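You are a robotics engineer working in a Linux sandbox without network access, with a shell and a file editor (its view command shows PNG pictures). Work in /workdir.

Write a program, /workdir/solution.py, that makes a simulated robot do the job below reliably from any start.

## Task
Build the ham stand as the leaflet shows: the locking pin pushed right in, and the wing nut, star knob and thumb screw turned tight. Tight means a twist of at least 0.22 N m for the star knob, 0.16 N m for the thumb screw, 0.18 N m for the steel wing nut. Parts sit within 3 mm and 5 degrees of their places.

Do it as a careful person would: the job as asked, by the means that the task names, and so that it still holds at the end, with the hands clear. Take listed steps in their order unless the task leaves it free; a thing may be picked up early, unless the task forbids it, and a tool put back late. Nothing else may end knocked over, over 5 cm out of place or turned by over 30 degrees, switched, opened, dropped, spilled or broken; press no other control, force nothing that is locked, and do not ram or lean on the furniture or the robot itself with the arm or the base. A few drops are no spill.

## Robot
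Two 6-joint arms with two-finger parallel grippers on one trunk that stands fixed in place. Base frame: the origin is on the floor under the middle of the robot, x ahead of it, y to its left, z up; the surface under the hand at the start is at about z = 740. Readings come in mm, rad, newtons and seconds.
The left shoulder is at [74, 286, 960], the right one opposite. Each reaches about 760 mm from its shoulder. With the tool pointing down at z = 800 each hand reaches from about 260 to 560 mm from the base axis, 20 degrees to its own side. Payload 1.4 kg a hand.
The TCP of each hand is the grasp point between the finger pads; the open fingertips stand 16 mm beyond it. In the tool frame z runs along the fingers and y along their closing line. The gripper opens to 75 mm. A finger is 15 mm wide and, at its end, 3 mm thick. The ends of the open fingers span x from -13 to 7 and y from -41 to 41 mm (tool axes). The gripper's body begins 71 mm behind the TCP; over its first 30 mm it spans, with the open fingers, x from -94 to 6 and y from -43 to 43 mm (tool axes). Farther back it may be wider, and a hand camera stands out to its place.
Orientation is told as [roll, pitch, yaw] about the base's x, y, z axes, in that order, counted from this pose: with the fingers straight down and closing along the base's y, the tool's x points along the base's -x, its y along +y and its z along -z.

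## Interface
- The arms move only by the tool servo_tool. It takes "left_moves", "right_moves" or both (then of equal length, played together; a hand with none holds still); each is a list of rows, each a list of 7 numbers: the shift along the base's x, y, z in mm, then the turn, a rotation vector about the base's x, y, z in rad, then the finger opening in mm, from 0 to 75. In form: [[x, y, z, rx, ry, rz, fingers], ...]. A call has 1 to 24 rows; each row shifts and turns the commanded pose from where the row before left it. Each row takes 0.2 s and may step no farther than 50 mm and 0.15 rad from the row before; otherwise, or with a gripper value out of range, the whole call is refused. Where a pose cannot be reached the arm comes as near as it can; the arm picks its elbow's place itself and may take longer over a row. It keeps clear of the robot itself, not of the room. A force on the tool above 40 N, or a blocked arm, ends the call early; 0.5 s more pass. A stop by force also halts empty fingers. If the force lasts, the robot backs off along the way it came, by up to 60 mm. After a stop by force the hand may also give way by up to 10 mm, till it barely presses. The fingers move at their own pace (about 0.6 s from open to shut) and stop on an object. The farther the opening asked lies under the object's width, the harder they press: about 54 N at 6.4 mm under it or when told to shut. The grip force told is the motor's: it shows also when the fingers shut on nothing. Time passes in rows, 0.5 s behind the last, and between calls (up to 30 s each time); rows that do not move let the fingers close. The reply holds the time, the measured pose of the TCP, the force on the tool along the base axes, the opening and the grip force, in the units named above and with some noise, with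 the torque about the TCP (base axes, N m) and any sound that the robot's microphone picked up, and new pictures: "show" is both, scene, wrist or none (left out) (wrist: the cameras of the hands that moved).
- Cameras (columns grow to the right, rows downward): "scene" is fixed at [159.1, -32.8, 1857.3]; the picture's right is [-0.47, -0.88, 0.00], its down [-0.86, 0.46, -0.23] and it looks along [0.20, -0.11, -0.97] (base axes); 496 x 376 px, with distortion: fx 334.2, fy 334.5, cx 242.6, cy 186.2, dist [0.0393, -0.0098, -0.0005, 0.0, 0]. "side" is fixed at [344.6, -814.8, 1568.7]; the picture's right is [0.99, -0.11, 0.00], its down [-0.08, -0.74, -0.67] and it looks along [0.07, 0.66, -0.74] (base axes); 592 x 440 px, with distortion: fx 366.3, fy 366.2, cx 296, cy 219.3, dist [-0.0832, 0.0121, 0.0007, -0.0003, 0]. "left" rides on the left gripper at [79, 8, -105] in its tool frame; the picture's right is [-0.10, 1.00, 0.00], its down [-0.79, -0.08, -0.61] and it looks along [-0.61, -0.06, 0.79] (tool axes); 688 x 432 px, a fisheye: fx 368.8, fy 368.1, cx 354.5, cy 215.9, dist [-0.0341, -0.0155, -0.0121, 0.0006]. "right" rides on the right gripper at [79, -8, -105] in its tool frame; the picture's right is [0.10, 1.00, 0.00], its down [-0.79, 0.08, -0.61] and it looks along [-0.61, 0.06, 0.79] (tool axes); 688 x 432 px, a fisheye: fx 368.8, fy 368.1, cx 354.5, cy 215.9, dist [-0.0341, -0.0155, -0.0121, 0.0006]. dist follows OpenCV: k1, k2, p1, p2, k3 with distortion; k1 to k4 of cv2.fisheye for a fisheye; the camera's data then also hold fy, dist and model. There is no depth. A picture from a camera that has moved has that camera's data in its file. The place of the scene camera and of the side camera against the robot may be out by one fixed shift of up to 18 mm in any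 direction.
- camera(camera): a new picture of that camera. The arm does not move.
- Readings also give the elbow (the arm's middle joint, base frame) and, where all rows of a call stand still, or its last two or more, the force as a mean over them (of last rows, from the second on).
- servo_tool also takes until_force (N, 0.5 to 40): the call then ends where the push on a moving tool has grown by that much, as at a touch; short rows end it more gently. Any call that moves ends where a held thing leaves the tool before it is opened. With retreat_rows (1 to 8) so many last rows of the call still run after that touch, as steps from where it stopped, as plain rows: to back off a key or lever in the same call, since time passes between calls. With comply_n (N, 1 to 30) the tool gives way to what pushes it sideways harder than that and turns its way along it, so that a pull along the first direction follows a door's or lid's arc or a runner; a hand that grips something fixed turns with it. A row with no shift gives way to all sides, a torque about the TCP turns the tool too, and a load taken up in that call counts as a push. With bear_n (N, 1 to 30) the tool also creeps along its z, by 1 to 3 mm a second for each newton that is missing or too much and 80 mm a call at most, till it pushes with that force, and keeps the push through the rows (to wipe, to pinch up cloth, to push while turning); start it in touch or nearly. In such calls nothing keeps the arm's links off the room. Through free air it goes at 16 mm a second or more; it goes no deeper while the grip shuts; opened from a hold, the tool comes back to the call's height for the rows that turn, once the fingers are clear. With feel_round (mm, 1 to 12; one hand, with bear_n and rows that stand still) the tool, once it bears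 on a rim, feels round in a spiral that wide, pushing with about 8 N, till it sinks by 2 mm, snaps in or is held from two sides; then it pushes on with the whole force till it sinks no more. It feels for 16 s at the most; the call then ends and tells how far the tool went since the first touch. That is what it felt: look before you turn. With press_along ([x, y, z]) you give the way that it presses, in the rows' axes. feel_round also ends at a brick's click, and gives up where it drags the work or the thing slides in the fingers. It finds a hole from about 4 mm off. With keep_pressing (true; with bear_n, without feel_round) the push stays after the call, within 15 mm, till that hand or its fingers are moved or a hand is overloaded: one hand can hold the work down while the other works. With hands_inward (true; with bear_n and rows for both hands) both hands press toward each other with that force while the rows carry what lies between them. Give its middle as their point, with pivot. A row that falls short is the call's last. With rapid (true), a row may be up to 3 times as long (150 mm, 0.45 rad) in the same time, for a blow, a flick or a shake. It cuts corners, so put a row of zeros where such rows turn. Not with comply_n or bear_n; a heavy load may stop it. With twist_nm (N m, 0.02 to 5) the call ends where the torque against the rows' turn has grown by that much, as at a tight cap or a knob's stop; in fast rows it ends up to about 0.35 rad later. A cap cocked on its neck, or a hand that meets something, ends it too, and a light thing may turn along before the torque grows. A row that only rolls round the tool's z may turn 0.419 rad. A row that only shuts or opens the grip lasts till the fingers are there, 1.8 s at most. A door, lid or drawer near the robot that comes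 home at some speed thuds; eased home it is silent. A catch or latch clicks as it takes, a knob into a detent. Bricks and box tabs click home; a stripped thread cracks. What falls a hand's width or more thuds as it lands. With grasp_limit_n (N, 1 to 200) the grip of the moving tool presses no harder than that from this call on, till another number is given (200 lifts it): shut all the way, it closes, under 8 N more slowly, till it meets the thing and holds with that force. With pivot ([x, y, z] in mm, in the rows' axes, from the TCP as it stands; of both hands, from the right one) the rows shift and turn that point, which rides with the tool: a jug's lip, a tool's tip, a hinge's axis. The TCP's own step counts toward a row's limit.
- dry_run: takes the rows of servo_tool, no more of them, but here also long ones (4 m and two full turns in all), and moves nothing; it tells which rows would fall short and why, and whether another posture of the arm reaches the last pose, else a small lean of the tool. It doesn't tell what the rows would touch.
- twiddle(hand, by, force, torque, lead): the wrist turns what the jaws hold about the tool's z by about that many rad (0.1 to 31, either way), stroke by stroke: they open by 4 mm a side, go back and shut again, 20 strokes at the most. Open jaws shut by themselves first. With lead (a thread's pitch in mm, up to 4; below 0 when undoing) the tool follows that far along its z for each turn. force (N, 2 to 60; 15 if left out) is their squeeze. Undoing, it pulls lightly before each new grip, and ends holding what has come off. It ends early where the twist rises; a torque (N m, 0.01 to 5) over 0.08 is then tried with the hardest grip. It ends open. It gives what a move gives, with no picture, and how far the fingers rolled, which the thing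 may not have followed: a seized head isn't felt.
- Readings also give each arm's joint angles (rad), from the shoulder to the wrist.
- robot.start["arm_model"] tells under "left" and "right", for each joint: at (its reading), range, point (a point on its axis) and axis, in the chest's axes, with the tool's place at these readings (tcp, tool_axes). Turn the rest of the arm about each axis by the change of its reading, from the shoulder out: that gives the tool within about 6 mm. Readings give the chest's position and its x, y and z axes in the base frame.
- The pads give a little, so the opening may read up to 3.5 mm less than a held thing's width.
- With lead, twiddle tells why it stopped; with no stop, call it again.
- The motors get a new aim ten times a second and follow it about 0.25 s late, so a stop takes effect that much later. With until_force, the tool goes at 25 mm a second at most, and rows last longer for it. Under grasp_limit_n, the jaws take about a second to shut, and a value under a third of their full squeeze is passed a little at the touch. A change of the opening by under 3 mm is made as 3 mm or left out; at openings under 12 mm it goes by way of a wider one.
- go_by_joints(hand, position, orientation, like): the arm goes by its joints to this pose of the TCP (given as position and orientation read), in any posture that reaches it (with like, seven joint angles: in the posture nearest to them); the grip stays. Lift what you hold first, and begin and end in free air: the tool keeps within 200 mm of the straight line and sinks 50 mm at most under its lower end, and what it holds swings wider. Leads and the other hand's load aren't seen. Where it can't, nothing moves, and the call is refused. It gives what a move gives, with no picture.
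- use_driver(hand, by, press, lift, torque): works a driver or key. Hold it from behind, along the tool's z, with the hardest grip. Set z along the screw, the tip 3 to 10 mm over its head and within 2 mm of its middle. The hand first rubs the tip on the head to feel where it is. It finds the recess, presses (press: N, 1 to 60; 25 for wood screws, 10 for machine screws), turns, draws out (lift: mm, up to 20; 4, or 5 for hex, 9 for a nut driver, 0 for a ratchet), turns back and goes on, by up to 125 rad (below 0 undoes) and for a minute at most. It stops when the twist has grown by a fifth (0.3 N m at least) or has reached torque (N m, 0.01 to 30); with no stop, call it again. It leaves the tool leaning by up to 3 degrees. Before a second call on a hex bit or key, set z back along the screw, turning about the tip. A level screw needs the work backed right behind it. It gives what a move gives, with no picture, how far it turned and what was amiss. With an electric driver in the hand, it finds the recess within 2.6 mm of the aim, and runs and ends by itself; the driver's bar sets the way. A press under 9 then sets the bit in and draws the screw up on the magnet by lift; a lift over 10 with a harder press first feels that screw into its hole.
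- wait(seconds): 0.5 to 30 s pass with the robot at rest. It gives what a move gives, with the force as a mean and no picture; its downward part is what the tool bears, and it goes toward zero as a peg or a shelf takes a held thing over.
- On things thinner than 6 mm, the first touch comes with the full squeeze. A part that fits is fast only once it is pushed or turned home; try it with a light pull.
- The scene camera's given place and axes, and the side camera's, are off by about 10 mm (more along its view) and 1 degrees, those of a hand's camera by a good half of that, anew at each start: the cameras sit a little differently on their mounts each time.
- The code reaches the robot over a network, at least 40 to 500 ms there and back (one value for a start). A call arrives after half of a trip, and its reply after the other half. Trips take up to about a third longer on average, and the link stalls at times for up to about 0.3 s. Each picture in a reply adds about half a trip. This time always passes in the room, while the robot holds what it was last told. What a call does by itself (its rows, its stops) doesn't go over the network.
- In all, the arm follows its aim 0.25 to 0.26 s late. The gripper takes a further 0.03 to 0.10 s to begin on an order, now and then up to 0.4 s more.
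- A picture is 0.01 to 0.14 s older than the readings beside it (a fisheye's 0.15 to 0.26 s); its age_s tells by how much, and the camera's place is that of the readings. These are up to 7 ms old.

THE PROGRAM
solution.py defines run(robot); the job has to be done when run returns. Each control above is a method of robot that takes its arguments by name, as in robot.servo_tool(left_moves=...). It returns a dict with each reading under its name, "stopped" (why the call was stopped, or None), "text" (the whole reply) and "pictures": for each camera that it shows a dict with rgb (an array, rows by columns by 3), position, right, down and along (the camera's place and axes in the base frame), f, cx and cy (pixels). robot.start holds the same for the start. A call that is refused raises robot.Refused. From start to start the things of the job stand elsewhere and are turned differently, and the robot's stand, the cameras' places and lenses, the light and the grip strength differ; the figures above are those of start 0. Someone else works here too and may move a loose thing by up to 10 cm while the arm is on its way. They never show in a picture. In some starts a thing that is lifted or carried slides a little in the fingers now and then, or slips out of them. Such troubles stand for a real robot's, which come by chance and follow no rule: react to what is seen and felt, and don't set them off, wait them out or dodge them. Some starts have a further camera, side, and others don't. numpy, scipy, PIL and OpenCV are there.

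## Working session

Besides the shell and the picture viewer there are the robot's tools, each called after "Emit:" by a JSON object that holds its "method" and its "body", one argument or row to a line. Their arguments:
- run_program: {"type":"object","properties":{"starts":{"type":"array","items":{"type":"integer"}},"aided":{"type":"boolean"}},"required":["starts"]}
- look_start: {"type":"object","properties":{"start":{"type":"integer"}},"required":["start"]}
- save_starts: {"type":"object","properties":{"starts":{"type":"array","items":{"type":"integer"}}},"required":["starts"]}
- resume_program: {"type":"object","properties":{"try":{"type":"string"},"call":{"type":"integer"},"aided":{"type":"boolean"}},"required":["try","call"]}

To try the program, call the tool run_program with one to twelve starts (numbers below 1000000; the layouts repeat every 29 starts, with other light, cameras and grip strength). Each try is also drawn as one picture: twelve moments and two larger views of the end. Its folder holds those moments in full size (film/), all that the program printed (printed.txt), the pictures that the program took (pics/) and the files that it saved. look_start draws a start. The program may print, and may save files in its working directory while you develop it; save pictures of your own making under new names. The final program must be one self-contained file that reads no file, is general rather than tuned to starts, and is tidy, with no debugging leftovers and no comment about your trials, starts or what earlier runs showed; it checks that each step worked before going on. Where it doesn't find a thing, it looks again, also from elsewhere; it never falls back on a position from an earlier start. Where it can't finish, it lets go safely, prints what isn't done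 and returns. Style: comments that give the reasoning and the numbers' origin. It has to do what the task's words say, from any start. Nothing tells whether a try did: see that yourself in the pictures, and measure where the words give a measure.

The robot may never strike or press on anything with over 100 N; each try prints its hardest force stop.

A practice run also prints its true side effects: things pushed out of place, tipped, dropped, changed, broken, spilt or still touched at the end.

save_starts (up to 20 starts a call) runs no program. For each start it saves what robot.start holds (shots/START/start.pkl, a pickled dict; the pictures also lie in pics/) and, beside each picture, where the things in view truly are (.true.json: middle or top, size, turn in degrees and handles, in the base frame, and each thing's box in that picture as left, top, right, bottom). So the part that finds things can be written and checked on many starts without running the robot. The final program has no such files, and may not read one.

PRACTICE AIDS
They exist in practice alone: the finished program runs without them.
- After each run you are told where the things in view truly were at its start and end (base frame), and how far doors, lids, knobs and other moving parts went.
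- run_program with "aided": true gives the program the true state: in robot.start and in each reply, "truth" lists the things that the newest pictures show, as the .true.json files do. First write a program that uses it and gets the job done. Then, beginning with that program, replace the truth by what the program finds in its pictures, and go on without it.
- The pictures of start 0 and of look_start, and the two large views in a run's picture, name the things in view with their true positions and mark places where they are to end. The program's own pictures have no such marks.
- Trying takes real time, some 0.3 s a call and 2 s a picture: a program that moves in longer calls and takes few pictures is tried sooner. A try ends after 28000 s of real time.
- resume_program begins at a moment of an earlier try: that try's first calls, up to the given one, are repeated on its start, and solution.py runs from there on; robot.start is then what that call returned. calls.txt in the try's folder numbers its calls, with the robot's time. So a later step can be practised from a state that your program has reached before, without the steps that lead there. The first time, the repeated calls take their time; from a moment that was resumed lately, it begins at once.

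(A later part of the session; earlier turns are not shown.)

Emit:
{"method": "run_program", "body": {
  "starts": [1,4,5,10,11,13,14,16,17,20],
  "aided": true
}}

```text
start 1: the program ran to its end; ended at 3604 s after 1098 calls; force stops 0; side effects: jamonero nut on the floor; picture: runs/065_start1/film.png
truly, at the start (base frame, mm): stand board middle [565.0, -37.0, 772.0], turned -84.0 degrees; spiked rest middle [446.0, 319.0, 765.0], turned 180.0 degrees; upright middle [607.0, 456.0, 832.0], turned 177.0 degrees; locking pin middle [401.0, -278.0, 751.0], turned 104.0 degrees; wooden arm middle [532.0, -366.0, 750.0], turned 179.0 degrees; hoof ring middle [631.0, 286.0, 818.0], turned -109.0 degrees; steel wing nut middle [373.0, -13.0, 747.0], turned -46.0 degrees; star knob middle [489.0, -432.0, 751.0], turned -95.0 degrees; thumb screw middle [403.0, 143.0, 748.0], turned -71.0 degrees; pine holder middle [633.0, 290.0, 762.0], turned -109.0 degrees
truly, at the end (base frame, mm): stand board middle [565.0, -37.0, 772.0], turned -84.0 degrees; spiked rest middle [553.0, 77.0, 789.0], turned -83.0 degrees; upright middle [607.0, 456.0, 832.0], turned 177.0 degrees; locking pin middle [401.0, -278.0, 751.0], turned 104.0 degrees; wooden arm middle [532.0, -366.0, 750.0], turned 179.0 degrees; hoof ring middle [631.0, 286.0, 818.0], turned -109.0 degrees; steel wing nut middle [71.0, -992.0, 7.0], turned 144.0 degrees; star knob middle [489.0, -432.0, 751.0], turned -95.0 degrees; thumb screw middle [403.0, 143.0, 748.0], turned -71.0 degrees; pine holder middle [633.0, 290.0, 762.0], turned -109.0 degrees
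GIVING UP the wing nut does not get into its place

start 4: the program ran to its end; ended at 4975 s after 1955 calls; force stops 0; side effects: none; picture: runs/065_start4/film.png
truly, at the start (base frame, mm): stand board middle [510.0, -70.0, 772.0], turned -90.0 degrees; spiked rest middle [392.0, 345.0, 765.0], turned 154.0 degrees; upright middle [735.0, 275.0, 832.0], turned 26.0 degrees; locking pin middle [362.0, -234.0, 751.0], turned 176.0 degrees; wooden arm middle [548.0, -388.0, 750.0], turned -15.0 degrees; hoof ring middle [553.0, 288.0, 818.0], turned -81.0 degrees; steel wing nut middle [385.0, -8.0, 747.0], turned 20.0 degrees; star knob middle [420.0, -354.0, 751.0], turned 66.0 degrees; thumb screw middle [642.0, 63.0, 748.0], turned 29.0 degrees; pine holder middle [553.0, 293.0, 762.0], turned -81.0 degrees
truly, at the end (base frame, mm): stand board middle [509.0, -70.0, 772.0], turned -90.0 degrees; spiked rest middle [509.0, 45.0, 789.0], turned -89.0 degrees; upright middle [510.0, -219.0, 857.0], turned -90.0 degrees; locking pin middle [491.0, -220.0, 784.0], turned -92.0 degrees; wooden arm middle [511.0, -178.0, 923.0], turned -91.0 degrees; hoof ring middle [511.0, -137.0, 966.0], turned -94.0 degrees; steel wing nut middle [509.0, -2.0, 778.0], turned 53.0 degrees; star knob middle [510.0, -217.0, 946.0], turned 42.0 degrees; thumb screw middle [511.0, -136.0, 1013.0], turned 92.0 degrees; pine holder middle [539.0, 294.0, 762.0], turned -81.0 degrees
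DONE

start 5: the program ran to its end; ended at 4382 s after 1546 calls; force stops 0; side effects: none; picture: runs/065_start5/film.png
truly, at the start (base frame, mm): stand board middle [485.0, -23.0, 772.0], turned -89.0 degrees; spiked rest middle [386.0, 291.0, 765.0], turned -92.0 degrees; upright middle [320.0, 187.0, 832.0], turned 106.0 degrees; locking pin middle [363.0, -138.0, 751.0], turned 174.0 degrees; wooden arm middle [510.0, -329.0, 750.0], turned 177.0 degrees; hoof ring middle [533.0, 356.0, 818.0], turned -85.0 degrees; steel wing nut middle [334.0, -4.0, 747.0], turned -168.0 degrees; star knob middle [385.0, -298.0, 751.0], turned 74.0 degrees; thumb screw middle [629.0, 115.0, 748.0], turned 134.0 degrees; pine holder middle [532.0, 361.0, 762.0], turned -85.0 degrees
truly, at the end (base frame, mm): stand board middle [485.0, -23.0, 772.0], turned -89.0 degrees; spiked rest middle [483.0, 92.0, 789.0], turned -89.0 degrees; upright middle [488.0, -172.0, 857.0], turned 91.0 degrees; locking pin middle [468.0, -173.0, 784.0], turned 96.0 degrees; wooden arm middle [487.0, -131.0, 923.0], turned -90.0 degrees; hoof ring middle [488.0, -89.0, 966.0], turned -91.0 degrees; steel wing nut middle [484.0, 45.0, 778.0], turned -113.0 degrees; star knob middle [488.0, -170.0, 946.0], turned 43.0 degrees; thumb screw middle [629.0, 115.0, 748.0], turned 134.0 degrees; pine holder middle [523.0, 360.0, 762.0], turned -85.0 degrees
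GIVING UP the thumb screw does not get into its place

start 10: the program ran to its end; ended at 2624 s after 1107 calls; force stops 0; side effects: jamonero pin is still touched; picture: runs/065_start10/film.png
truly, at the start (base frame, mm): stand board middle [538.0, -127.0, 772.0], turned -92.0 degrees; spiked rest middle [384.0, 304.0, 765.0], turned 82.0 degrees; upright middle [758.0, 255.0, 832.0], turned -143.0 degrees; locking pin middle [354.0, -376.0, 751.0], turned 123.0 degrees; wooden arm middle [379.0, -525.0, 750.0], turned -166.0 degrees; hoof ring middle [523.0, 255.0, 818.0], turned -92.0 degrees; steel wing nut middle [397.0, 15.0, 747.0], turned 37.0 degrees; star knob middle [590.0, -405.0, 751.0], turned 105.0 degrees; thumb screw middle [647.0, 149.0, 748.0], turned 27.0 degrees; pine holder middle [523.0, 260.0, 762.0], turned -92.0 degrees
truly, at the end (base frame, mm): stand board middle [539.0, -127.0, 772.0], turned -92.0 degrees; spiked rest middle [544.0, -12.0, 789.0], turned -92.0 degrees; upright middle [533.0, -278.0, 856.0], turned 88.0 degrees; locking pin middle [450.0, -274.0, 792.0], turned -95.0 degrees; wooden arm middle [379.0, -525.0, 750.0], turned -166.0 degrees; hoof ring middle [523.0, 255.0, 818.0], turned -92.0 degrees; steel wing nut middle [541.0, -59.0, 778.0], turned 37.0 degrees; star knob middle [590.0, -405.0, 751.0], turned 105.0 degrees; thumb screw middle [647.0, 149.0, 748.0], turned 27.0 degrees; pine holder middle [523.0, 260.0, 762.0], turned -92.0 degrees; leaflet middle [801.0, -156.0, 873.0], turned -88.0 degrees
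GIVING UP the locking pin does not get into its place

start 11: the program ran to its end; ended at 6569 s after 2331 calls; force stops 0; side effects: none; picture: runs/065_start11/film.png
truly, at the start (base frame, mm): stand board middle [561.0, 24.0, 772.0], turned -90.0 degrees; spiked rest middle [453.0, 430.0, 765.0], turned 148.0 degrees; upright middle [385.0, 266.0, 832.0], turned 34.0 degrees; locking pin middle [383.0, -129.0, 751.0], turned 1.0 degrees; wooden arm middle [388.0, -223.0, 750.0], turned 4.0 degrees; hoof ring middle [639.0, 371.0, 818.0], turned -96.0 degrees; steel wing nut middle [327.0, 123.0, 747.0], turned 32.0 degrees; star knob middle [527.0, -292.0, 751.0], turned 36.0 degrees; thumb screw middle [428.0, 183.0, 748.0], turned 171.0 degrees
truly, at the end (base frame, mm): stand board middle [564.0, 23.0, 772.0], turned -89.0 degrees; spiked rest middle [563.0, 138.0, 789.0], turned -89.0 degrees; upright middle [566.0, -126.0, 857.0], turned 91.0 degrees; locking pin middle [547.0, -127.0, 784.0], turned -91.0 degrees; wooden arm middle [566.0, -85.0, 923.0], turned -90.0 degrees; hoof ring middle [472.0, -163.0, 764.0], turned -152.0 degrees; steel wing nut middle [564.0, 91.0, 778.0], turned 66.0 degrees; star knob middle [566.0, -124.0, 946.0], turned -16.0 degrees; thumb screw middle [512.0, -198.0, 773.0], turned -6.0 degrees; pine holder middle [627.0, 374.0, 762.0], turned -98.0 degrees
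GIVING UP the thumb screw does not get into its place

start 13: the program ran to its end; ended at 1507 s after 609 calls; force stops 0; side effects: none; picture: runs/065_start13/film.png
truly, at the start (base frame, mm): stand board middle [483.0, -39.0, 772.0], turned -101.0 degrees; spiked rest middle [366.0, 333.0, 765.0], turned 14.0 degrees; upright middle [740.0, 240.0, 832.0], turned -100.0 degrees; locking pin middle [304.0, -95.0, 751.0], turned 5.0 degrees; wooden arm middle [466.0, -438.0, 750.0], turned -175.0 degrees; hoof ring middle [541.0, 321.0, 818.0], turned -93.0 degrees; steel wing nut middle [312.0, -11.0, 747.0], turned -110.0 degrees; star knob middle [422.0, -320.0, 751.0], turned -101.0 degrees; thumb screw middle [532.0, 200.0, 748.0], turned 82.0 degrees; pine holder middle [541.0, 326.0, 762.0], turned -93.0 degrees
truly, at the end (base frame, mm): stand board middle [483.0, -39.0, 772.0], turned -101.0 degrees; spiked rest middle [505.0, 74.0, 789.0], turned -100.0 degrees; upright middle [740.0, 240.0, 832.0], turned -100.0 degrees; locking pin middle [304.0, -95.0, 751.0], turned 5.0 degrees; wooden arm middle [466.0, -438.0, 750.0], turned -175.0 degrees; hoof ring middle [541.0, 321.0, 818.0], turned -93.0 degrees; steel wing nut middle [496.0, 28.0, 781.0], turned 35.0 degrees; star knob middle [422.0, -320.0, 751.0], turned -101.0 degrees; thumb screw middle [532.0, 200.0, 748.0], turned 82.0 degrees; pine holder middle [541.0, 326.0, 762.0], turned -93.0 degrees
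GIVING UP the wing nut does not get into its place

start 14: the program ran to its end; ended at 6840 s after 2515 calls; force stops 0; side effects: jamonero ring on the floor; jamonero screw on the floor; picture: runs/065_start14/film.png
truly, at the start (base frame, mm): stand board middle [520.0, -104.0, 772.0], turned -91.0 degrees; spiked rest middle [457.0, 343.0, 765.0], turned -161.0 degrees; upright middle [338.0, 257.0, 832.0], turned 153.0 degrees; locking pin middle [368.0, -237.0, 751.0], turned -91.0 degrees; wooden arm middle [508.0, -425.0, 750.0], turned -164.0 degrees; hoof ring middle [663.0, 278.0, 818.0], turned -56.0 degrees; steel wing nut middle [359.0, 63.0, 747.0], turned -102.0 degrees; star knob middle [380.0, -427.0, 751.0], turned 45.0 degrees; thumb screw middle [352.0, 133.0, 748.0], turned 170.0 degrees; pine holder middle [660.0, 282.0, 762.0], turned -56.0 degrees
truly, at the end (base frame, mm): stand board middle [377.0, -220.0, 772.0], turned -122.0 degrees; spiked rest middle [438.0, -123.0, 789.0], turned -122.0 degrees; upright middle [298.0, -346.0, 857.0], turned 58.0 degrees; locking pin middle [282.0, -337.0, 784.0], turned -122.0 degrees; wooden arm middle [320.0, -311.0, 923.0], turned -122.0 degrees; hoof ring middle [-184.0, -369.0, 11.0], turned -131.0 degrees; steel wing nut middle [413.0, -162.0, 778.0], turned 13.0 degrees; star knob middle [299.0, -345.0, 946.0], turned 67.0 degrees; thumb screw middle [-230.0, -354.0, 11.0], turned -108.0 degrees
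GIVING UP the thumb screw does not get into its place

start 16: the program ran to its end; ended at 3360 s after 1082 calls; force stops 0; side effects: none; picture: runs/065_start16/film.png
truly, at the start (base frame, mm): stand board middle [460.0, -20.0, 772.0], turned -90.0 degrees; spiked rest middle [379.0, 284.0, 765.0], turned 63.0 degrees; upright middle [410.0, 450.0, 832.0], turned -98.0 degrees; locking pin middle [419.0, -325.0, 751.0], turned -4.0 degrees; wooden arm middle [557.0, -308.0, 750.0], turned 134.0 degrees; hoof ring middle [531.0, 334.0, 818.0], turned -89.0 degrees; steel wing nut middle [310.0, 6.0, 747.0], turned -176.0 degrees; star knob middle [492.0, -480.0, 751.0], turned 129.0 degrees; thumb screw middle [593.0, 175.0, 748.0], turned 82.0 degrees; pine holder middle [531.0, 339.0, 762.0], turned -89.0 degrees
truly, at the end (base frame, mm): stand board middle [460.0, -20.0, 772.0], turned -90.0 degrees; spiked rest middle [460.0, 96.0, 789.0], turned -90.0 degrees; upright middle [410.0, 450.0, 832.0], turned -98.0 degrees; locking pin middle [419.0, -325.0, 751.0], turned -4.0 degrees; wooden arm middle [557.0, -308.0, 750.0], turned 134.0 degrees; hoof ring middle [531.0, 334.0, 818.0], turned -89.0 degrees; steel wing nut middle [310.0, 6.0, 747.0], turned -176.0 degrees; star knob middle [492.0, -480.0, 751.0], turned 129.0 degrees; thumb screw middle [593.0, 175.0, 748.0], turned 82.0 degrees; pine holder middle [531.0, 339.0, 762.0], turned -89.0 degrees
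GIVING UP the wing nut does not get into its place

start 17: the program ran to its end; ended at 9857 s after 3044 calls; force stops 1, the hardest at 46 N; side effects: none; picture: runs/065_start17/film.png
truly, at the start (base frame, mm): stand board middle [508.0, -23.0, 772.0], turned -92.0 degrees; spiked rest middle [325.0, 320.0, 765.0], turned 85.0 degrees; upright middle [599.0, 254.0, 832.0], turned -77.0 degrees; locking pin middle [296.0, -251.0, 751.0], turned 154.0 degrees; wooden arm middle [604.0, -312.0, 750.0], turned 79.0 degrees; hoof ring middle [509.0, 328.0, 818.0], turned -88.0 degrees; steel wing nut middle [357.0, 91.0, 747.0], turned 173.0 degrees; star knob middle [464.0, -340.0, 751.0], turned 90.0 degrees; thumb screw middle [313.0, 167.0, 748.0], turned 66.0 degrees; pine holder middle [509.0, 333.0, 762.0], turned -88.0 degrees
truly, at the end (base frame, mm): stand board middle [431.0, 54.0, 772.0], turned -110.0 degrees; spiked rest middle [470.0, 162.0, 789.0], turned -110.0 degrees; upright middle [381.0, -87.0, 857.0], turned -110.0 degrees; locking pin middle [362.0, -81.0, 784.0], turned -109.0 degrees; wooden arm middle [396.0, -48.0, 923.0], turned -110.0 degrees; hoof ring middle [328.0, -270.0, 753.0], turned 107.0 degrees; steel wing nut middle [454.0, 118.0, 778.0], turned 46.0 degrees; star knob middle [382.0, -85.0, 946.0], turned 24.0 degrees; thumb screw middle [343.0, -317.0, 755.0], turned -157.0 degrees; pine holder middle [501.0, 352.0, 762.0], turned -91.0 degrees
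GIVING UP the thumb screw does not get into its place

start 20: the program ran to its end; ended at 2385 s after 673 calls; force stops 0; side effects: none; picture: runs/065_start20/film.png
truly, at the start (base frame, mm): stand board middle [474.0, -22.0, 772.0], turned -99.0 degrees; spiked rest middle [353.0, 296.0, 765.0], turned 143.0 degrees; upright middle [622.0, 102.0, 832.0], turned -94.0 degrees; locking pin middle [304.0, -347.0, 751.0], turned 87.0 degrees; wooden arm middle [463.0, -449.0, 750.0], turned 123.0 degrees; hoof ring middle [510.0, 363.0, 818.0], turned -100.0 degrees; steel wing nut middle [291.0, 99.0, 747.0], turned -57.0 degrees; star knob middle [370.0, -406.0, 751.0], turned -103.0 degrees; thumb screw middle [628.0, 201.0, 748.0], turned 12.0 degrees; pine holder middle [510.0, 368.0, 762.0], turned -100.0 degrees
truly, at the end (base frame, mm): stand board middle [474.0, -22.0, 772.0], turned -99.0 degrees; spiked rest middle [493.0, 91.0, 789.0], turned -99.0 degrees; upright middle [622.0, 102.0, 832.0], turned -94.0 degrees; locking pin middle [304.0, -347.0, 751.0], turned 87.0 degrees; wooden arm middle [463.0, -449.0, 750.0], turned 123.0 degrees; hoof ring middle [510.0, 363.0, 818.0], turned -100.0 degrees; steel wing nut middle [365.0, 229.0, 747.0], turned -172.0 degrees; star knob middle [370.0, -406.0, 751.0], turned -103.0 degrees; thumb screw middle [628.0, 201.0, 748.0], turned 12.0 degrees; pine holder middle [510.0, 368.0, 762.0], turned -100.0 degrees
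GIVING UP the wing nut does not get into its place
```

```bash
cd /workdir; for k in 1 4 5 10 11 13 14 16 17 20; do echo "== $k"; grep -h "TROUBLE\|calls " runs/065_start$k/log.txt | cut -c1-170; done
```

```text
== 1
[223] TROUBLE the wing nut has shifted in the hand feel < send < follow < enter < fit < attempt < build
[364] TROUBLE the wing nut is not found locate < attempt < build
[497] TROUBLE the wing nut is not found locate < attempt < build
[618] TROUBLE the wing nut is not found locate < attempt < build
[737] TROUBLE the wing nut is not found locate < attempt < build
[862] TROUBLE the wing nut is not found locate < attempt < build
[992] TROUBLE the wing nut is not found locate < attempt < build
[1097] TROUBLE the wing nut is not found locate < attempt < build
calls 1099 pics 0 real 2171 robot 1506 clock 3603.6
== 4
[299] TROUBLE the wing nut is not found locate < attempt < build
calls 1956 pics 0 real 3142 robot 2403 clock 4974.5
== 5
[224] TROUBLE the wing nut is not found locate < attempt < build
[960] TROUBLE the wooden arm is not where it was close_on < take < fetch < bring < fit < attempt < build
[1405] TROUBLE no hand can take the thumb screw choose < fetch < bring < fit < attempt < build
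[1418] TROUBLE no hand can take the thumb screw choose < fetch < bring < fit < attempt < build
[1433] TROUBLE no hand can take the thumb screw choose < fetch < bring < fit < attempt < build
[1449] TROUBLE no hand can take the thumb screw choose < fetch < bring < fit < attempt < build
[1483] TROUBLE no hand can take the thumb screw choose < fetch < bring < fit < attempt < build
[1496] TROUBLE no hand can take the thumb screw choose < fetch < bring < fit < attempt < build
[1511] TROUBLE no hand can take the thumb screw choose < fetch < bring < fit < attempt < build
[1544] TROUBLE no hand can take the thumb screw choose < fetch < bring < fit < attempt < build
calls 1547 pics 0 real 2943 robot 2091 clock 4381.5
== 10
[872] TROUBLE the upright does not go home sink < fit < attempt < build
[948] TROUBLE the upright does not go home sink < fit < attempt < build
[1101] TROUBLE the locking pin does not go home sink < fit < attempt < build
[1105] TROUBLE there is no place to put down the locking pin put_away < clear < build
[1106] TROUBLE there is no place to put down the locking pin put_away < clear < build
[1107] TROUBLE there is no place to put down the locking pin put_away < clear < build
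[1107] TROUBLE there is no place to put down the locking pin put_away < clear < build
[1107] TROUBLE there is no place to put down the locking pin put_away < clear < build
[1107] TROUBLE there is no place to put down the locking pin put_away < clear < build
[1107] TROUBLE there is no place to put down the locking pin put_away < clear < build
calls 1108 pics 0 real 2048 robot 1524 clock 2624.4
== 11
[732] TROUBLE the locking pin does not go on enter < fit < attempt < build
[1413] TROUBLE the thumb screw is not where it was close_on < grip < stroke < finish < attempt < build
[1548] TROUBLE the thumb screw is not found locate < attempt < build
[1689] TROUBLE the thumb screw is not found locate < attempt < build
[1802] TROUBLE the thumb screw is not found locate < attempt < build
[1934] TROUBLE the thumb screw is not found locate < attempt < build
[2070] TROUBLE the thumb screw is not found locate < attempt < build
[2209] TROUBLE the thumb screw is not found locate < attempt < build
[2330] TROUBLE the thumb screw is not found locate < attempt < build
calls 2332 pics 0 real 3894 robot 2834 clock 6569.1
== 13
[306] TROUBLE the wing nut is not where it was close_on < grip < stroke < finish < attempt < build
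[322] TROUBLE the wing nut is not where it was close_on < grip < stroke < finish < attempt < build
[424] TROUBLE the wing nut is not where it was close_on < grip < stroke < finish < attempt < build
[531] TROUBLE the wing nut is not where it was close_on < grip < stroke < finish < attempt < build
[546] TROUBLE the wing nut is not where it was close_on < grip < stroke < finish < attempt < build
[562] TROUBLE the wing nut is not where it was close_on < grip < stroke < finish < attempt < build
[577] TROUBLE the wing nut is not where it was close_on < grip < stroke < finish < attempt < build
[603] TROUBLE the grip on the wing nut is 0.0 mm wide close_on < grip < stroke < finish < attempt < build
calls 610 pics 0 real 1256 robot 809 clock 1507.2
== 14
[80] TROUBLE the spiked rest is not where it was close_on < take < fetch < bring < fit < attempt < build
[566] TROUBLE no hand can turn the wing nut grip < stroke < finish < attempt < build
[1365] TROUBLE the left arm is stopped on its way travel < go < close_on < grip < stroke < finish < attempt < build
[1627] TROUBLE the thumb screw is not where it was close_on < grip < stroke < finish < attempt < build
[1823] TROUBLE the right arm is stopped on its way travel < park < locate < attempt < build
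[1992] TROUBLE the thumb screw is not found locate < attempt < build
[2131] TROUBLE the thumb screw is not found locate < attempt < build
[2254] TROUBLE the thumb screw is not found locate < attempt < build
[2364] TROUBLE the thumb screw is not found locate < attempt < build
[2514] TROUBLE the thumb screw is not found locate < attempt < build
calls 2516 pics 0 real 3997 robot 2980 clock 6839.9
== 16
[206] TROUBLE the wing nut is not found locate < attempt < build
[342] TROUBLE the wing nut is not found locate < attempt < build
[469] TROUBLE the wing nut is not found locate < attempt < build
[595] TROUBLE the wing nut is not found locate < attempt < build
[714] TROUBLE the wing nut is not found locate < attempt < build
[834] TROUBLE the wing nut is not found locate < attempt < build
[962] TROUBLE the wing nut is not found locate < attempt < build
[1081] TROUBLE the wing nut is not found locate < attempt < build
calls 1083 pics 0 real 2241 robot 1453 clock 3360.2
== 17
[140] TROUBLE the grip on the wing nut is 2.3 mm wide close_on < take < fetch < bring < fit < attempt < build
[189] TROUBLE the grip on the wing nut is 2.1 mm wide close_on < take < fetch < bring < fit < attempt < build
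[328] TROUBLE the wing nut is not where it was close_on < take < fetch < bring < fit < attempt < build
[457] TROUBLE the wing nut is not found locate < attempt < build
[574] TROUBLE the wing nut is not found locate < attempt < build
[640] TROUBLE the wing nut is not where it was close_on < take < fetch < bring < fit < attempt < build
[1970] TROUBLE the thumb screw is not where it was close_on < grip < stroke < finish < attempt < build
[2196] TROUBLE the thumb screw is not where it was close_on < take < fetch < bring < fit < attempt < build
[2315] TROUBLE the thumb screw is not found locate < attempt < build
[2443] TROUBLE the thumb screw is not found locate < attempt < build
[2591] TROUBLE the thumb screw is not found locate < attempt < build
[2738] TROUBLE the thumb screw is not found locate < attempt < build
[2880] TROUBLE the thumb screw is not found locate < attempt < build
[3041] TROUBLE the thumb screw is not where it was close_on < take < fetch < bring < fit < attempt < build
calls 3045 pics 0 real 5078 robot 3654 clock 9857.1
== 20
[135] TROUBLE the wing nut is not where it was close_on < take < fetch < bring < fit < attempt < build
[185] TROUBLE no hand can take the wing nut choose < fetch < bring < fit < attempt < build
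[298] TROUBLE the wing nut is not found locate < attempt < build
[421] TROUBLE the wing nut is not found locate < attempt < build
[459] TROUBLE the wing nut is not where it was close_on < take < fetch < bring < fit < attempt < build
[474] TROUBLE the wing nut is not where it was close_on < take < fetch < bring < fit < attempt < build
[580] TROUBLE the wing nut is not found locate < attempt < build
[672] TROUBLE the wing nut is not found locate < attempt < build
calls 674 pics 0 real 1560 robot 987 clock 2385.1
```

```bash
cd /workdir; ls; wc -l src/*.py; cat src/a_geometry.py src/b_parts.py
```

```text
__pycache__
all.py
dev
old
pics
runs
shots
solution.py
src
start0
v
   260 src/a_geometry.py
   213 src/b_parts.py
   156 src/c_vision.py
   113 src/d_belief.py
   348 src/e_arm.py
   227 src/f_bench.py
   373 src/g_search.py
   174 src/h_plans.py
   102 src/i_hands.py
   255 src/j_fitting.py
   101 src/k_threads.py
    57 src/l_job.py
  2379 total
import contextlib
import functools
import itertools

import cv2
import numpy as np
from scipy.linalg import block_diag
from scipy.spatial import ConvexHull
from scipy.spatial.distance import cdist
from scipy.spatial.transform import Rotation


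class Trouble(Exception):
    """A step did not work."""


# ------------------------------------------------------------------ geometry
# Lengths are in mm, angles in rad. A pose is a 4 x 4 matrix; a twist is a
# shift followed by a rotation vector.

DEG = np.pi / 180
X, Y, Z = np.eye(3)


def rot(vector):
    """Rotation matrix of a rotation vector."""
    return cv2.Rodrigues(np.asarray(vector, float))[0]


def rotvec(matrix):
    return Rotation.from_matrix(matrix[:3, :3]).as_rotvec()


def pose(place=(0, 0, 0), turn=None):
    out = np.eye(4)
    out[:3, 3] = place
    if turn is not None:
        out[:3, :3] = turn if np.ndim(turn) == 2 else rot(turn)
    return out


def yawed(angle, place=(0, 0, 0)):
    return pose(place, angle * Z)


def inv(a):
    return np.linalg.inv(a)


def apply(a, points):
    """Moves points by a pose, or by each of a stack of poses."""
    shift = a[..., :3, 3] if a.ndim == 2 else a[..., None, :3, 3]
    return np.asarray(points, float) @ np.swapaxes(a[..., :3, :3], -1, -2) + shift


def from_twist(twist):
    return pose(twist[:3], twist[3:])


def to_twist(a):
    return np.r_[a[:3, 3], rotvec(a)]


def adjoint(a):
    """Carries a small twist from the frame a into the frame that a is given in."""
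    out = np.kron(np.eye(2), a[:3, :3])
    out[:3, 3:] = np.cross(a[:3, 3], a[:3, :3].T).T
    return out


def shifted(a, shift):
    """The pose moved along the base's axes."""
    return pose(shift) @ a


def turned(a, point, vector):
    """The pose turned about a point, both given in the base frame."""
    return pose(point, vector) @ pose(-np.asarray(point, float)) @ a


def between(a, b, share):
    """Straight line for the place, even turn for the axes."""
    turn = rot(share * rotvec(b[:3, :3] @ a[:3, :3].T))
    return pose(a[:3, 3] + share * (b[:3, 3] - a[:3, 3]), turn @ a[:3, :3])


def apart(a, b):
    """Distance and angle between two poses."""
    return norm(a[:3, 3] - b[:3, 3]), norm(rotvec(a[:3, :3].T @ b[:3, :3]))


def norm(vector):
    return float(np.linalg.norm(vector))


def unit(vector):
    return vector / (np.linalg.norm(vector, axis=-1, keepdims=True) + 1e-12)


def wrap(angle, period=2 * np.pi):
    return (angle + period / 2) % period - period / 2


def heading(vector):
    return float(np.arctan2(vector[1], vector[0]))


class Solid:
    """A convex body, the hull of some points, less convex holes.

    A smooth one shows only its silhouette.
    """

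    def __init__(self, points, holes=(), smooth=False):
        self.points, self.holes, self.smooth = np.asarray(points, float), holes, smooth
        hull = ConvexHull(self.points)
        first = np.unique(hull.equations.round(4) + 0.0, axis=0, return_index=True)[1]
        self.planes = hull.equations[first]
        self.edges = []
        for i, (corners, neighbours) in enumerate(zip(hull.simplices, hull.neighbors)):
            for k, j in enumerate(neighbours):
                n1, n2 = hull.equations[i, :3], hull.equations[j, :3]
                if i < j and n1 @ n2 < 0.9999:
                    self.edges.append((*np.delete(corners, k), n1, n2))

    def span(self, eye, rays, grow):
        """Where the rays eye + t * ray enter and leave the hull."""
        height = self.planes[:, :3] @ eye + self.planes[:, 3] - grow
        rate = rays @ self.planes[:, :3].T + 1e-12
        t = -height / rate
        return (np.where(rate < 0, t, 0).max(axis=1).clip(0),
                np.where(rate > 0, t, 1).min(axis=1).clip(max=1))

    def hides(self, eye, rays, grow):
        enter, leave = self.span(eye, rays, grow)
        hit = enter < leave
        for hole in self.holes:
            index = np.flatnonzero(hit)
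            a, b = hole.span(eye, rays[index], 0.1)
            hit[index[(a <= enter[index]) & (b >= leave[index])]] = False
        return hit

    def distance(self, points):
        """A lower bound of the distance to the hull; negative inside."""
        return (points @ self.planes[:, :3].T + self.planes[:, 3]).max(axis=-1)

    def gap(self, points):
        """The same, but a point in a hole is outside."""
        return np.max([self.distance(points)] + [-hole.distance(points) for hole in self.holes], axis=0)


class Model:
    """Solids in one frame, with points spread along their edges."""

    def __init__(self, solids, step=2.0):
        self.solids = solids
        rows = []
        for solid in solids:
            for body in (solid, *solid.holes):
                for i, j, n1, n2 in body.edges:
                    a, b = body.points[i], body.points[j]
                    crease = n1 @ n2 < np.cos(35 * DEG) and not solid.smooth
                    if crease or body is solid:
                        count = max(1, round(norm(b - a) / step))
                        for share in (np.arange(count) + 0.5) / count:
                            rows.append([*(a + share * (b - a)), *unit(b - a), *n1, *n2,
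                                         crease, body is not solid, norm(b - a) / count])
        rows = np.array(rows).reshape(-1, 15)
        self.points, self.tangents, self.n1, self.n2 = np.split(rows[:, :12], 4, axis=1)
        self.crease, self.of_hole, self.length = rows[:, 12] > 0, rows[:, 13] > 0, rows[:, 14]
        # Where two solids meet flush, one face of the edge is buried and no edge shows.
        def buried(direction):
            return self.distance(self.points + 0.2 * direction) < 0
        across = unit(self.n1 - self.n2)
        self.seam = (buried(across) | buried(-across)) & ~buried(self.n1 + self.n2) & ~self.of_hole
        corners = np.vstack([solid.points for solid in solids])
        self.corners = corners[ConvexHull(corners).vertices]
        self.middle = (corners.min(axis=0) + corners.max(axis=0)) / 2
        self.radius = np.linalg.norm(corners - self.middle, axis=1).max()

    def hides(self, eye, points, grow=-0.15):
        hidden = np.zeros(len(points), bool)
        rays = points - eye
        # Only rays that pass through the bounding sphere can be blocked.
        t = (rays @ (self.middle - eye) / (rays ** 2).sum(axis=1)).clip(0, 1)
        near = np.linalg.norm(eye + t[:, None] * rays - self.middle, axis=1) < self.radius + 3
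        for solid in self.solids:
            index = np.flatnonzero(near & ~hidden)
            if len(index):
                hidden[index] = solid.hides(eye, rays[index], grow)
        return hidden

    def outline(self, eye):
        """Indices of the edge points that show as an edge from the eye."""
        sight = eye - self.points
        front1, front2 = (self.n1 * sight).sum(axis=1) > 0, (self.n2 * sight).sum(axis=1) > 0
        index = np.flatnonzero((self.of_hole | (front1 != front2) | (self.crease & front1)) & ~self.seam)
        return index[~self.hides(eye, self.points[index])]

    def distance(self, points):
        return np.min([solid.distance(points) for solid in self.solids], axis=0)

    def gap(self, points):
        return np.min([solid.gap(points) for solid in self.solids], axis=0)


class Group:
    """Models that move as one, each given with its pose."""

    def __init__(self, parts):
        self.parts = parts
        self.points = np.vstack([apply(where, model.points) for model, where in parts])
        self.tangents = np.vstack([model.tangents @ where[:3, :3].T for model, where in parts])
        self.length = np.concatenate([model.length for model, _ in parts])

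    def outline(self, eye):
        shown, first = [], 0
        for model, where in self.parts:
            index = first + model.outline(apply(inv(where), eye))
            for other, back in ((other, inv(there)) for other, there in self.parts if other is not model):
                index = index[~other.hides(apply(back, eye), apply(back, self.points[index]), -0.3)]
            shown.append(index)
            first += len(model.points)
        return np.concatenate(shown)


def box(x, y, z):
    return np.array(list(itertools.product(x, y, z)), float)


def rounded(corners, radius):
    """Points of a box, given by its corners, with rounded edges."""
    ways = unit(box((0, 1), (0, 1), (0, 1))[1:])
    return np.vstack([corner + np.sign(corner - corners.mean(axis=0)) * radius * (ways - 1) for corner in corners])


def both(half):
    return -half, half


def lathe(profile, centre=(0, 0), sides=24):
    """Points of a round body along z, from (radius, z) pairs."""
    angles = np.arange(sides) * 2 * np.pi / sides
    return np.array([[centre[0] + r * np.cos(a), centre[1] + r * np.sin(a), z]
                     for r, z in profile for a in angles])


def along_x(points):
    """Lays a body that was built along z along x."""
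    return points[:, [2, 0, 1]]


def along_y(points):
    """Lays a body that was built along z along y."""
    return points[:, [0, 2, 1]]


def plate(outline, y):
    """A flat piece from its (x, z) outline and its span in y."""
    return np.array([[x, side, z] for x, z in outline for side in y], float)


# ------------------------------------------------------------------ the parts
# All sizes were measured on close pictures of the parts, to about 0.3 mm.

TABLE = 740.0
HALF_TURN = yawed(np.pi)
UPRIGHT = np.eye(4)


class Kind:
    """What is known of a part before it is seen.

    rests: the ways it can lie on the table, the last shaky of them too shaky to put it down so;
    perches: the ways it stands in the holder.
    same: turns that leave it as it is; alike: turns that change it little.
    pinches: (middle, closing line, width) of the places to take it by.
    """

    def __init__(self, name, colour, solids, step, rests=(UPRIGHT,), shaky=0, perches=(),
                 same=(), alike=(), pinches=()):
        self.name, self.colour, self.model = name, colour, Model(solids, step)
        self.same, self.alike, self.pinches = [np.eye(4), *same], [np.eye(4), *alike], pinches
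        self.rests = [shifted(rest, Z * (TABLE - apply(rest, self.model.corners)[:, 2].min())) for rest in rests]
        self.stands = [rest @ turn for rest in self.rests[:len(rests) - shaky] for turn in self.same
                       if abs(apply(rest @ turn, self.model.corners)[:, 2].min() - TABLE) < 0.1]
        self.perches = [pose(Z * (TABLE + height)) for height in perches]
        cells = np.unique((self.model.points / 5).round(), axis=0, return_index=True)[1]
        self.skin = self.model.points[cells]


def lying(axis, degrees=90):
    return pose(turn=axis * degrees * DEG)


def mirrored(outline):
    return [(-x, z) for x, z in outline]


def bore(radius, z, centre=(0, 0)):
    return lathe([(radius, z[0]), (radius, z[1])], centre, 16)


def make_board():
    """Origin on the table under its middle, x toward the socket."""
    tray = Solid(box((-25, 95.3), both(46.1), (23.8, 24)))  # only its rim shows
    cross = [Solid(along_y(bore(4.6, (15.3 * side, 34.8 * side), (150, 44.5)))) for side in (-1, 1)]
    mortise = Solid(box((134.7, 165.3), both(15.3), (24, 64)))
    return Kind("board", "wood", [
        Solid(box(both(200), both(80), (6, 24)), [tray]),
        Solid(box((115.2, 184.8), both(34.8), (24, 64)), [mortise, *cross]),
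        Solid(lathe([(4, 24), (4, 32), (3, 33)], (-150, 0), 16)),
        Solid(lathe([(3.2, 24), (3.2, 40.5), (1.7, 42)], (-68, 0), 16)),
    ], 3.0, rests=[], perches=[0], alike=[HALF_TURN])


def make_rest():
    """Origin under the peg hole, x along the tail."""
    solids = [Solid(box((-30, 100), both(20), (0, 3)), [Solid(bore(4.1, (0, 3))), Solid(bore(3.2, (0, 3), (82, 0)))])]
    wing = np.array([(-30, 20, 15), (22.2, 20, 15), (-22, 58.2, 48.2), (14, 58.2, 48.2)])
    for side in (-1, 1):
        solids.append(Solid(box((-30, 51.5), (17 * side, 20 * side), (3, 15.8))))
        solids.append(Solid(np.vstack([wing, wing + (0, -2.1, 2.1)]) * (1, side, 1)))
        solids.append(Solid(lathe([(2.3, 3), (2.3, 17), (0.3, 23)], (18 * side, 0), 10), smooth=True))
    pinches = [((x, 0, 9), Y, 40) for x in (34, 44)]
    pinches += [((-2, 44 * side, 37.3), unit(np.array([0, -33.2 * side, 38.2])), 3) for side in (-1, 1)]
    return Kind("spiked rest", "steel", solids, 2.0, pinches=pinches)


def make_nut():
    """Origin under the hub, wings along x."""
    wing = [(5, 1.3), (11.3, 4), (18, 12.3), (17.2, 18.8), (13.7, 21), (10.3, 20.3), (5, 9.7)]
    return Kind("wing nut", "steel", [
        Solid(lathe([(6.8, 0), (6.6, 10)], sides=20), [Solid(bore(3, (0, 10)))]),
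        Solid(plate(wing, both(1.7))), Solid(plate(mirrored(wing), both(1.7))),
    ], 1.0, rests=[lying(X), UPRIGHT], same=[HALF_TURN],
        pinches=[((0, 0, 15), X, 36), ((-13, 0, 15), Y, 3.4), ((13, 0, 15), Y, 3.4)])


def make_upright():
    """Origin under its foot, the cross hole along y."""
    return Kind("upright", "wood", [
        Solid(np.vstack([box(both(13), both(13), (0,)), box(both(15), both(15), (4, 150))]),
              [Solid(along_y(bore(4.5, both(15), (0, 20.3))))]),
        Solid(np.vstack([box(both(9), both(9), (150, 165.5)), box(both(7), both(7), (169,))])),
        Solid(lathe([(3.5, 169), (3.5, 184), (2.5, 185)], sides=16)),
    ], 2.0, rests=[UPRIGHT, lying(X), lying(Y)], same=[HALF_TURN], alike=[yawed(90 * DEG)],
        pinches=[((0, 0, z), axis, 30) for z in (135, 100, 65) for axis in (X, Y)])


def make_pin():
    """Origin where the shaft leaves the head, the shaft along y."""
    return Kind("locking pin", "wood", [
        Solid(rounded(box(both(10.6), (-25.7, 0), both(10.6)), 2.5), smooth=True),
        Solid(along_y(lathe([(3.7, 0), (3.7, 58.8), (2.2, 60.3)], sides=16)), smooth=True),
    ], 1.5, same=[lying(Y, angle) for angle in (90, 180, 270)],
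        pinches=[((0, y, 0), axis, 21.6) for axis in (X, Z) for y in (-13, -19)]
        + [((0, y, 0), rot(roll * DEG * Y) @ X, 7.6) for y in (10, 20) for roll in (-36, -24, 0, 24, 36)])


def make_arm():
    """Origin under the big hole, the small one toward -x."""
    holes = [Solid(box(both(9.1), both(9.1), (0, 20))), Solid(box((-86.1, -73.9), both(6.1), (0, 20)))]
    return Kind("wooden arm", "wood", [Solid(box((-105, 25), both(20), (0, 20)), holes)], 2.0,
                same=[pose((0, 0, 20), np.pi * X)], alike=[yawed(np.pi, (-80, 0, 0))],
                pinches=[((x, 0, 10), Y, 40) for x in (-20, -45, -90)] + [((x, 0, 10), Z, 20) for x in (-40, -95)])


def make_knob():
    """Origin under the hub. Its lobes are rounded, so only their silhouette counts; the pads hold it best by two lobes' tips."""
    lobe = np.array([[r * np.cos(a * DEG), side * r * np.sin(a * DEG), 0]
                     for r, a in ((20.3, 4), (19.3, 12), (16.7, 32)) for side in (-1, 1)] + [[-3, 0, 0]])
    lobe = np.vstack([lobe + 9.5 * Z, lobe + 19.8 * Z, 0.75 * lobe + 23 * Z])
    turns = [yawed(angle * DEG) for angle in range(0, 360, 60)]
    solids = [Solid(lathe([(14.3, 0), (14.3, 9.5)]), smooth=True)]
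    solids += [Solid(apply(turn, lobe), smooth=True) for turn in turns]
    return Kind("star knob", "dark", solids, 1.5, same=turns[1:], alike=[yawed(30 * DEG)],
                pinches=[((0, 0, 14), turn[:3, 0], 37.6) for turn in turns[:3]])


def make_ring():
    """Origin on top of the square peg, the ring's axis along x."""
    def hoop(radius):
        return along_x(lathe([(radius, -11), (radius, 11)], (0, 42), 48))
    band = [((0, 33.7 * np.sin(a), 42 + 33.7 * np.cos(a)), X, 22) for a in np.array([0, 50, -50, 90, -90]) * DEG]
    return Kind("hoof ring", "steel", [
        Solid(hoop(35.5), [Solid(hoop(32))]),
        Solid(box(both(11), both(9.4), (74, 86)), [Solid(bore(3.8, (76, 86)))]),
        Solid(box(both(11), both(11), (0, 8.3))),
        Solid(np.vstack([box(both(6), both(6), (-14.5, 0)), box(both(4), both(4), (-18,))])),
    ], 2.0, rests=[lying(Y)], perches=[45], same=[HALF_TURN], pinches=[*band, ((0, 0, 81), Y, 18.8)])


def make_screw():
    """Origin at the tip, the paddle along x."""
    paddle = [(8.4, 44), (17, 52), (17, 60.7), (15.5, 63.3), (12, 65)]
    return Kind("thumb screw", "steel", [
        Solid(lathe([(2.9, 0), (3.65, 1), (3.65, 38)], sides=16)),
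        Solid(lathe([(8.1, 38), (8.1, 44)], sides=20)),
        Solid(plate(paddle + mirrored(paddle), both(2.2))),
    ], 1.2, rests=[lying(X), UPRIGHT], shaky=1, perches=[7], same=[HALF_TURN],
        pinches=[((0, 0, 56), X, 34), ((0, 0, 56), Y, 4.4), ((0, 0, 29), X, 7.3), ((0, 0, 18), X, 7.3)])


def make_holder():
    holes = [Solid(box((-81, -49), both(16), (5, 45))), Solid(bore(4.4, (7, 45), (70, 0)))]
    return Kind("holder", "wood", [Solid(box(both(95), both(40), (0, 45)), holes)], 3.0, alike=[HALF_TURN])


def make_leaflet():
    """Origin under the middle of its lower edge; it leans back along y. Made 12 mm too big, as it is only kept clear of."""
    foot, top = box(both(222), (-12, 205), (0, 8)), box(both(222), (180, 205), (275,))
    return Kind("leaflet", "steel", [Solid(np.vstack([foot, top]))], 8.0)


BOARD, REST, NUT, POST, PIN = make_board(), make_rest(), make_nut(), make_upright(), make_pin()
ARM, KNOB, RING, SCREW = make_arm(), make_knob(), make_ring(), make_screw()
HOLDER, LEAFLET = make_holder(), make_leaflet()

# ------------------------------------------------------------------ the hand
# A finger, measured on its silhouette: at each z of the tool its back edge
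# and its thickness. Its front edge is straight, at x = 7, and its inner face
# draws back by 3 mm from tip to root.

FINGER_Z = np.array([16, 4.4, -10.2, -52.2])
FINGER_BACK = np.array([-3.4, -16.7, -29, -63.6])
FINGER_THICK = np.array([2.5, 4.4, 6.4, 21.5])


def finger_faces(z):
    """y of the inner and the outer face of a shut finger."""
    inner = 3.07 * (16 - z) / 70 - 0.15
    return inner, inner + np.interp(-z, -FINGER_Z, FINGER_THICK)


@functools.lru_cache(maxsize=None)
def fingers(opening):
    solids = []
    for side in (-1, 1):
        levels = [box((back, 6.9), side * (opening / 2 + np.array(finger_faces(z))), (z,))
                  for z, back in zip(FINGER_Z, FINGER_BACK)]
        solids += [Solid(np.vstack(levels[:3]), smooth=True), Solid(np.vstack(levels[2:]), smooth=True)]
    return Model(solids)


PALM = Model([Solid(box((-94, 9), both(66), (-100, -50)))], 50)


@functools.lru_cache(maxsize=None)
def hand_body(opening):
    """The hand as an obstacle to the other one: fingers, their roots, palm and motors, camera."""
    return Model([*fingers(opening).solids, Solid(box((-97, 9), both(max(opening / 2 + 26, 46)), (-100, -48))),
                  Solid(lathe([(34, -100), (34, -200)], (-44, 0), 8)), Solid(box((-15, 103), both(25), (-130, -96)))], 50)


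@functools.lru_cache(maxsize=None)
def hand_balls(opening):
    """Balls (x, y, z, radius) that cover the hand, finest at the fingertips."""
    balls = []
    for z in (16, 12, 8, 3, -3, -10, -20, -30, -41):
        back = np.interp(-z, -FINGER_Z, FINGER_BACK)
        for x in np.linspace(back, 7, int((7 - back) / (5 if z > -12 else 12)) + 2):
            balls += [(x, side * (opening / 2 + y), z, 0) for y in finger_faces(z) for side in (-1, 1)]
    balls += [(x, side * (opening / 2 + y), -57, 8)                    # the fingers' roots
              for x in np.linspace(-87, 0, 7) for y in (10, 17) for side in (-1, 1)]
    balls += [(x, y, -80, 17) for x in (-78, -55, -33, -10) for y in (-28, 0, 28)]
    balls += [(-44, 0, z, 32) for z in (-115, -145)]                   # the motors
    balls += [(x, 0, -121, 7) for x in (0, 20, 40, 60)]                # the camera's rod
    balls += [(86, y, -113, 17) for y in (-8, 8)]                      # the camera
    balls = np.array(balls)
    # The hand's turn is less sure than its place, so the balls grow toward the wrist.
    balls[:, 3] += 0.03 * (16 - balls[:, 2])
    return balls
```

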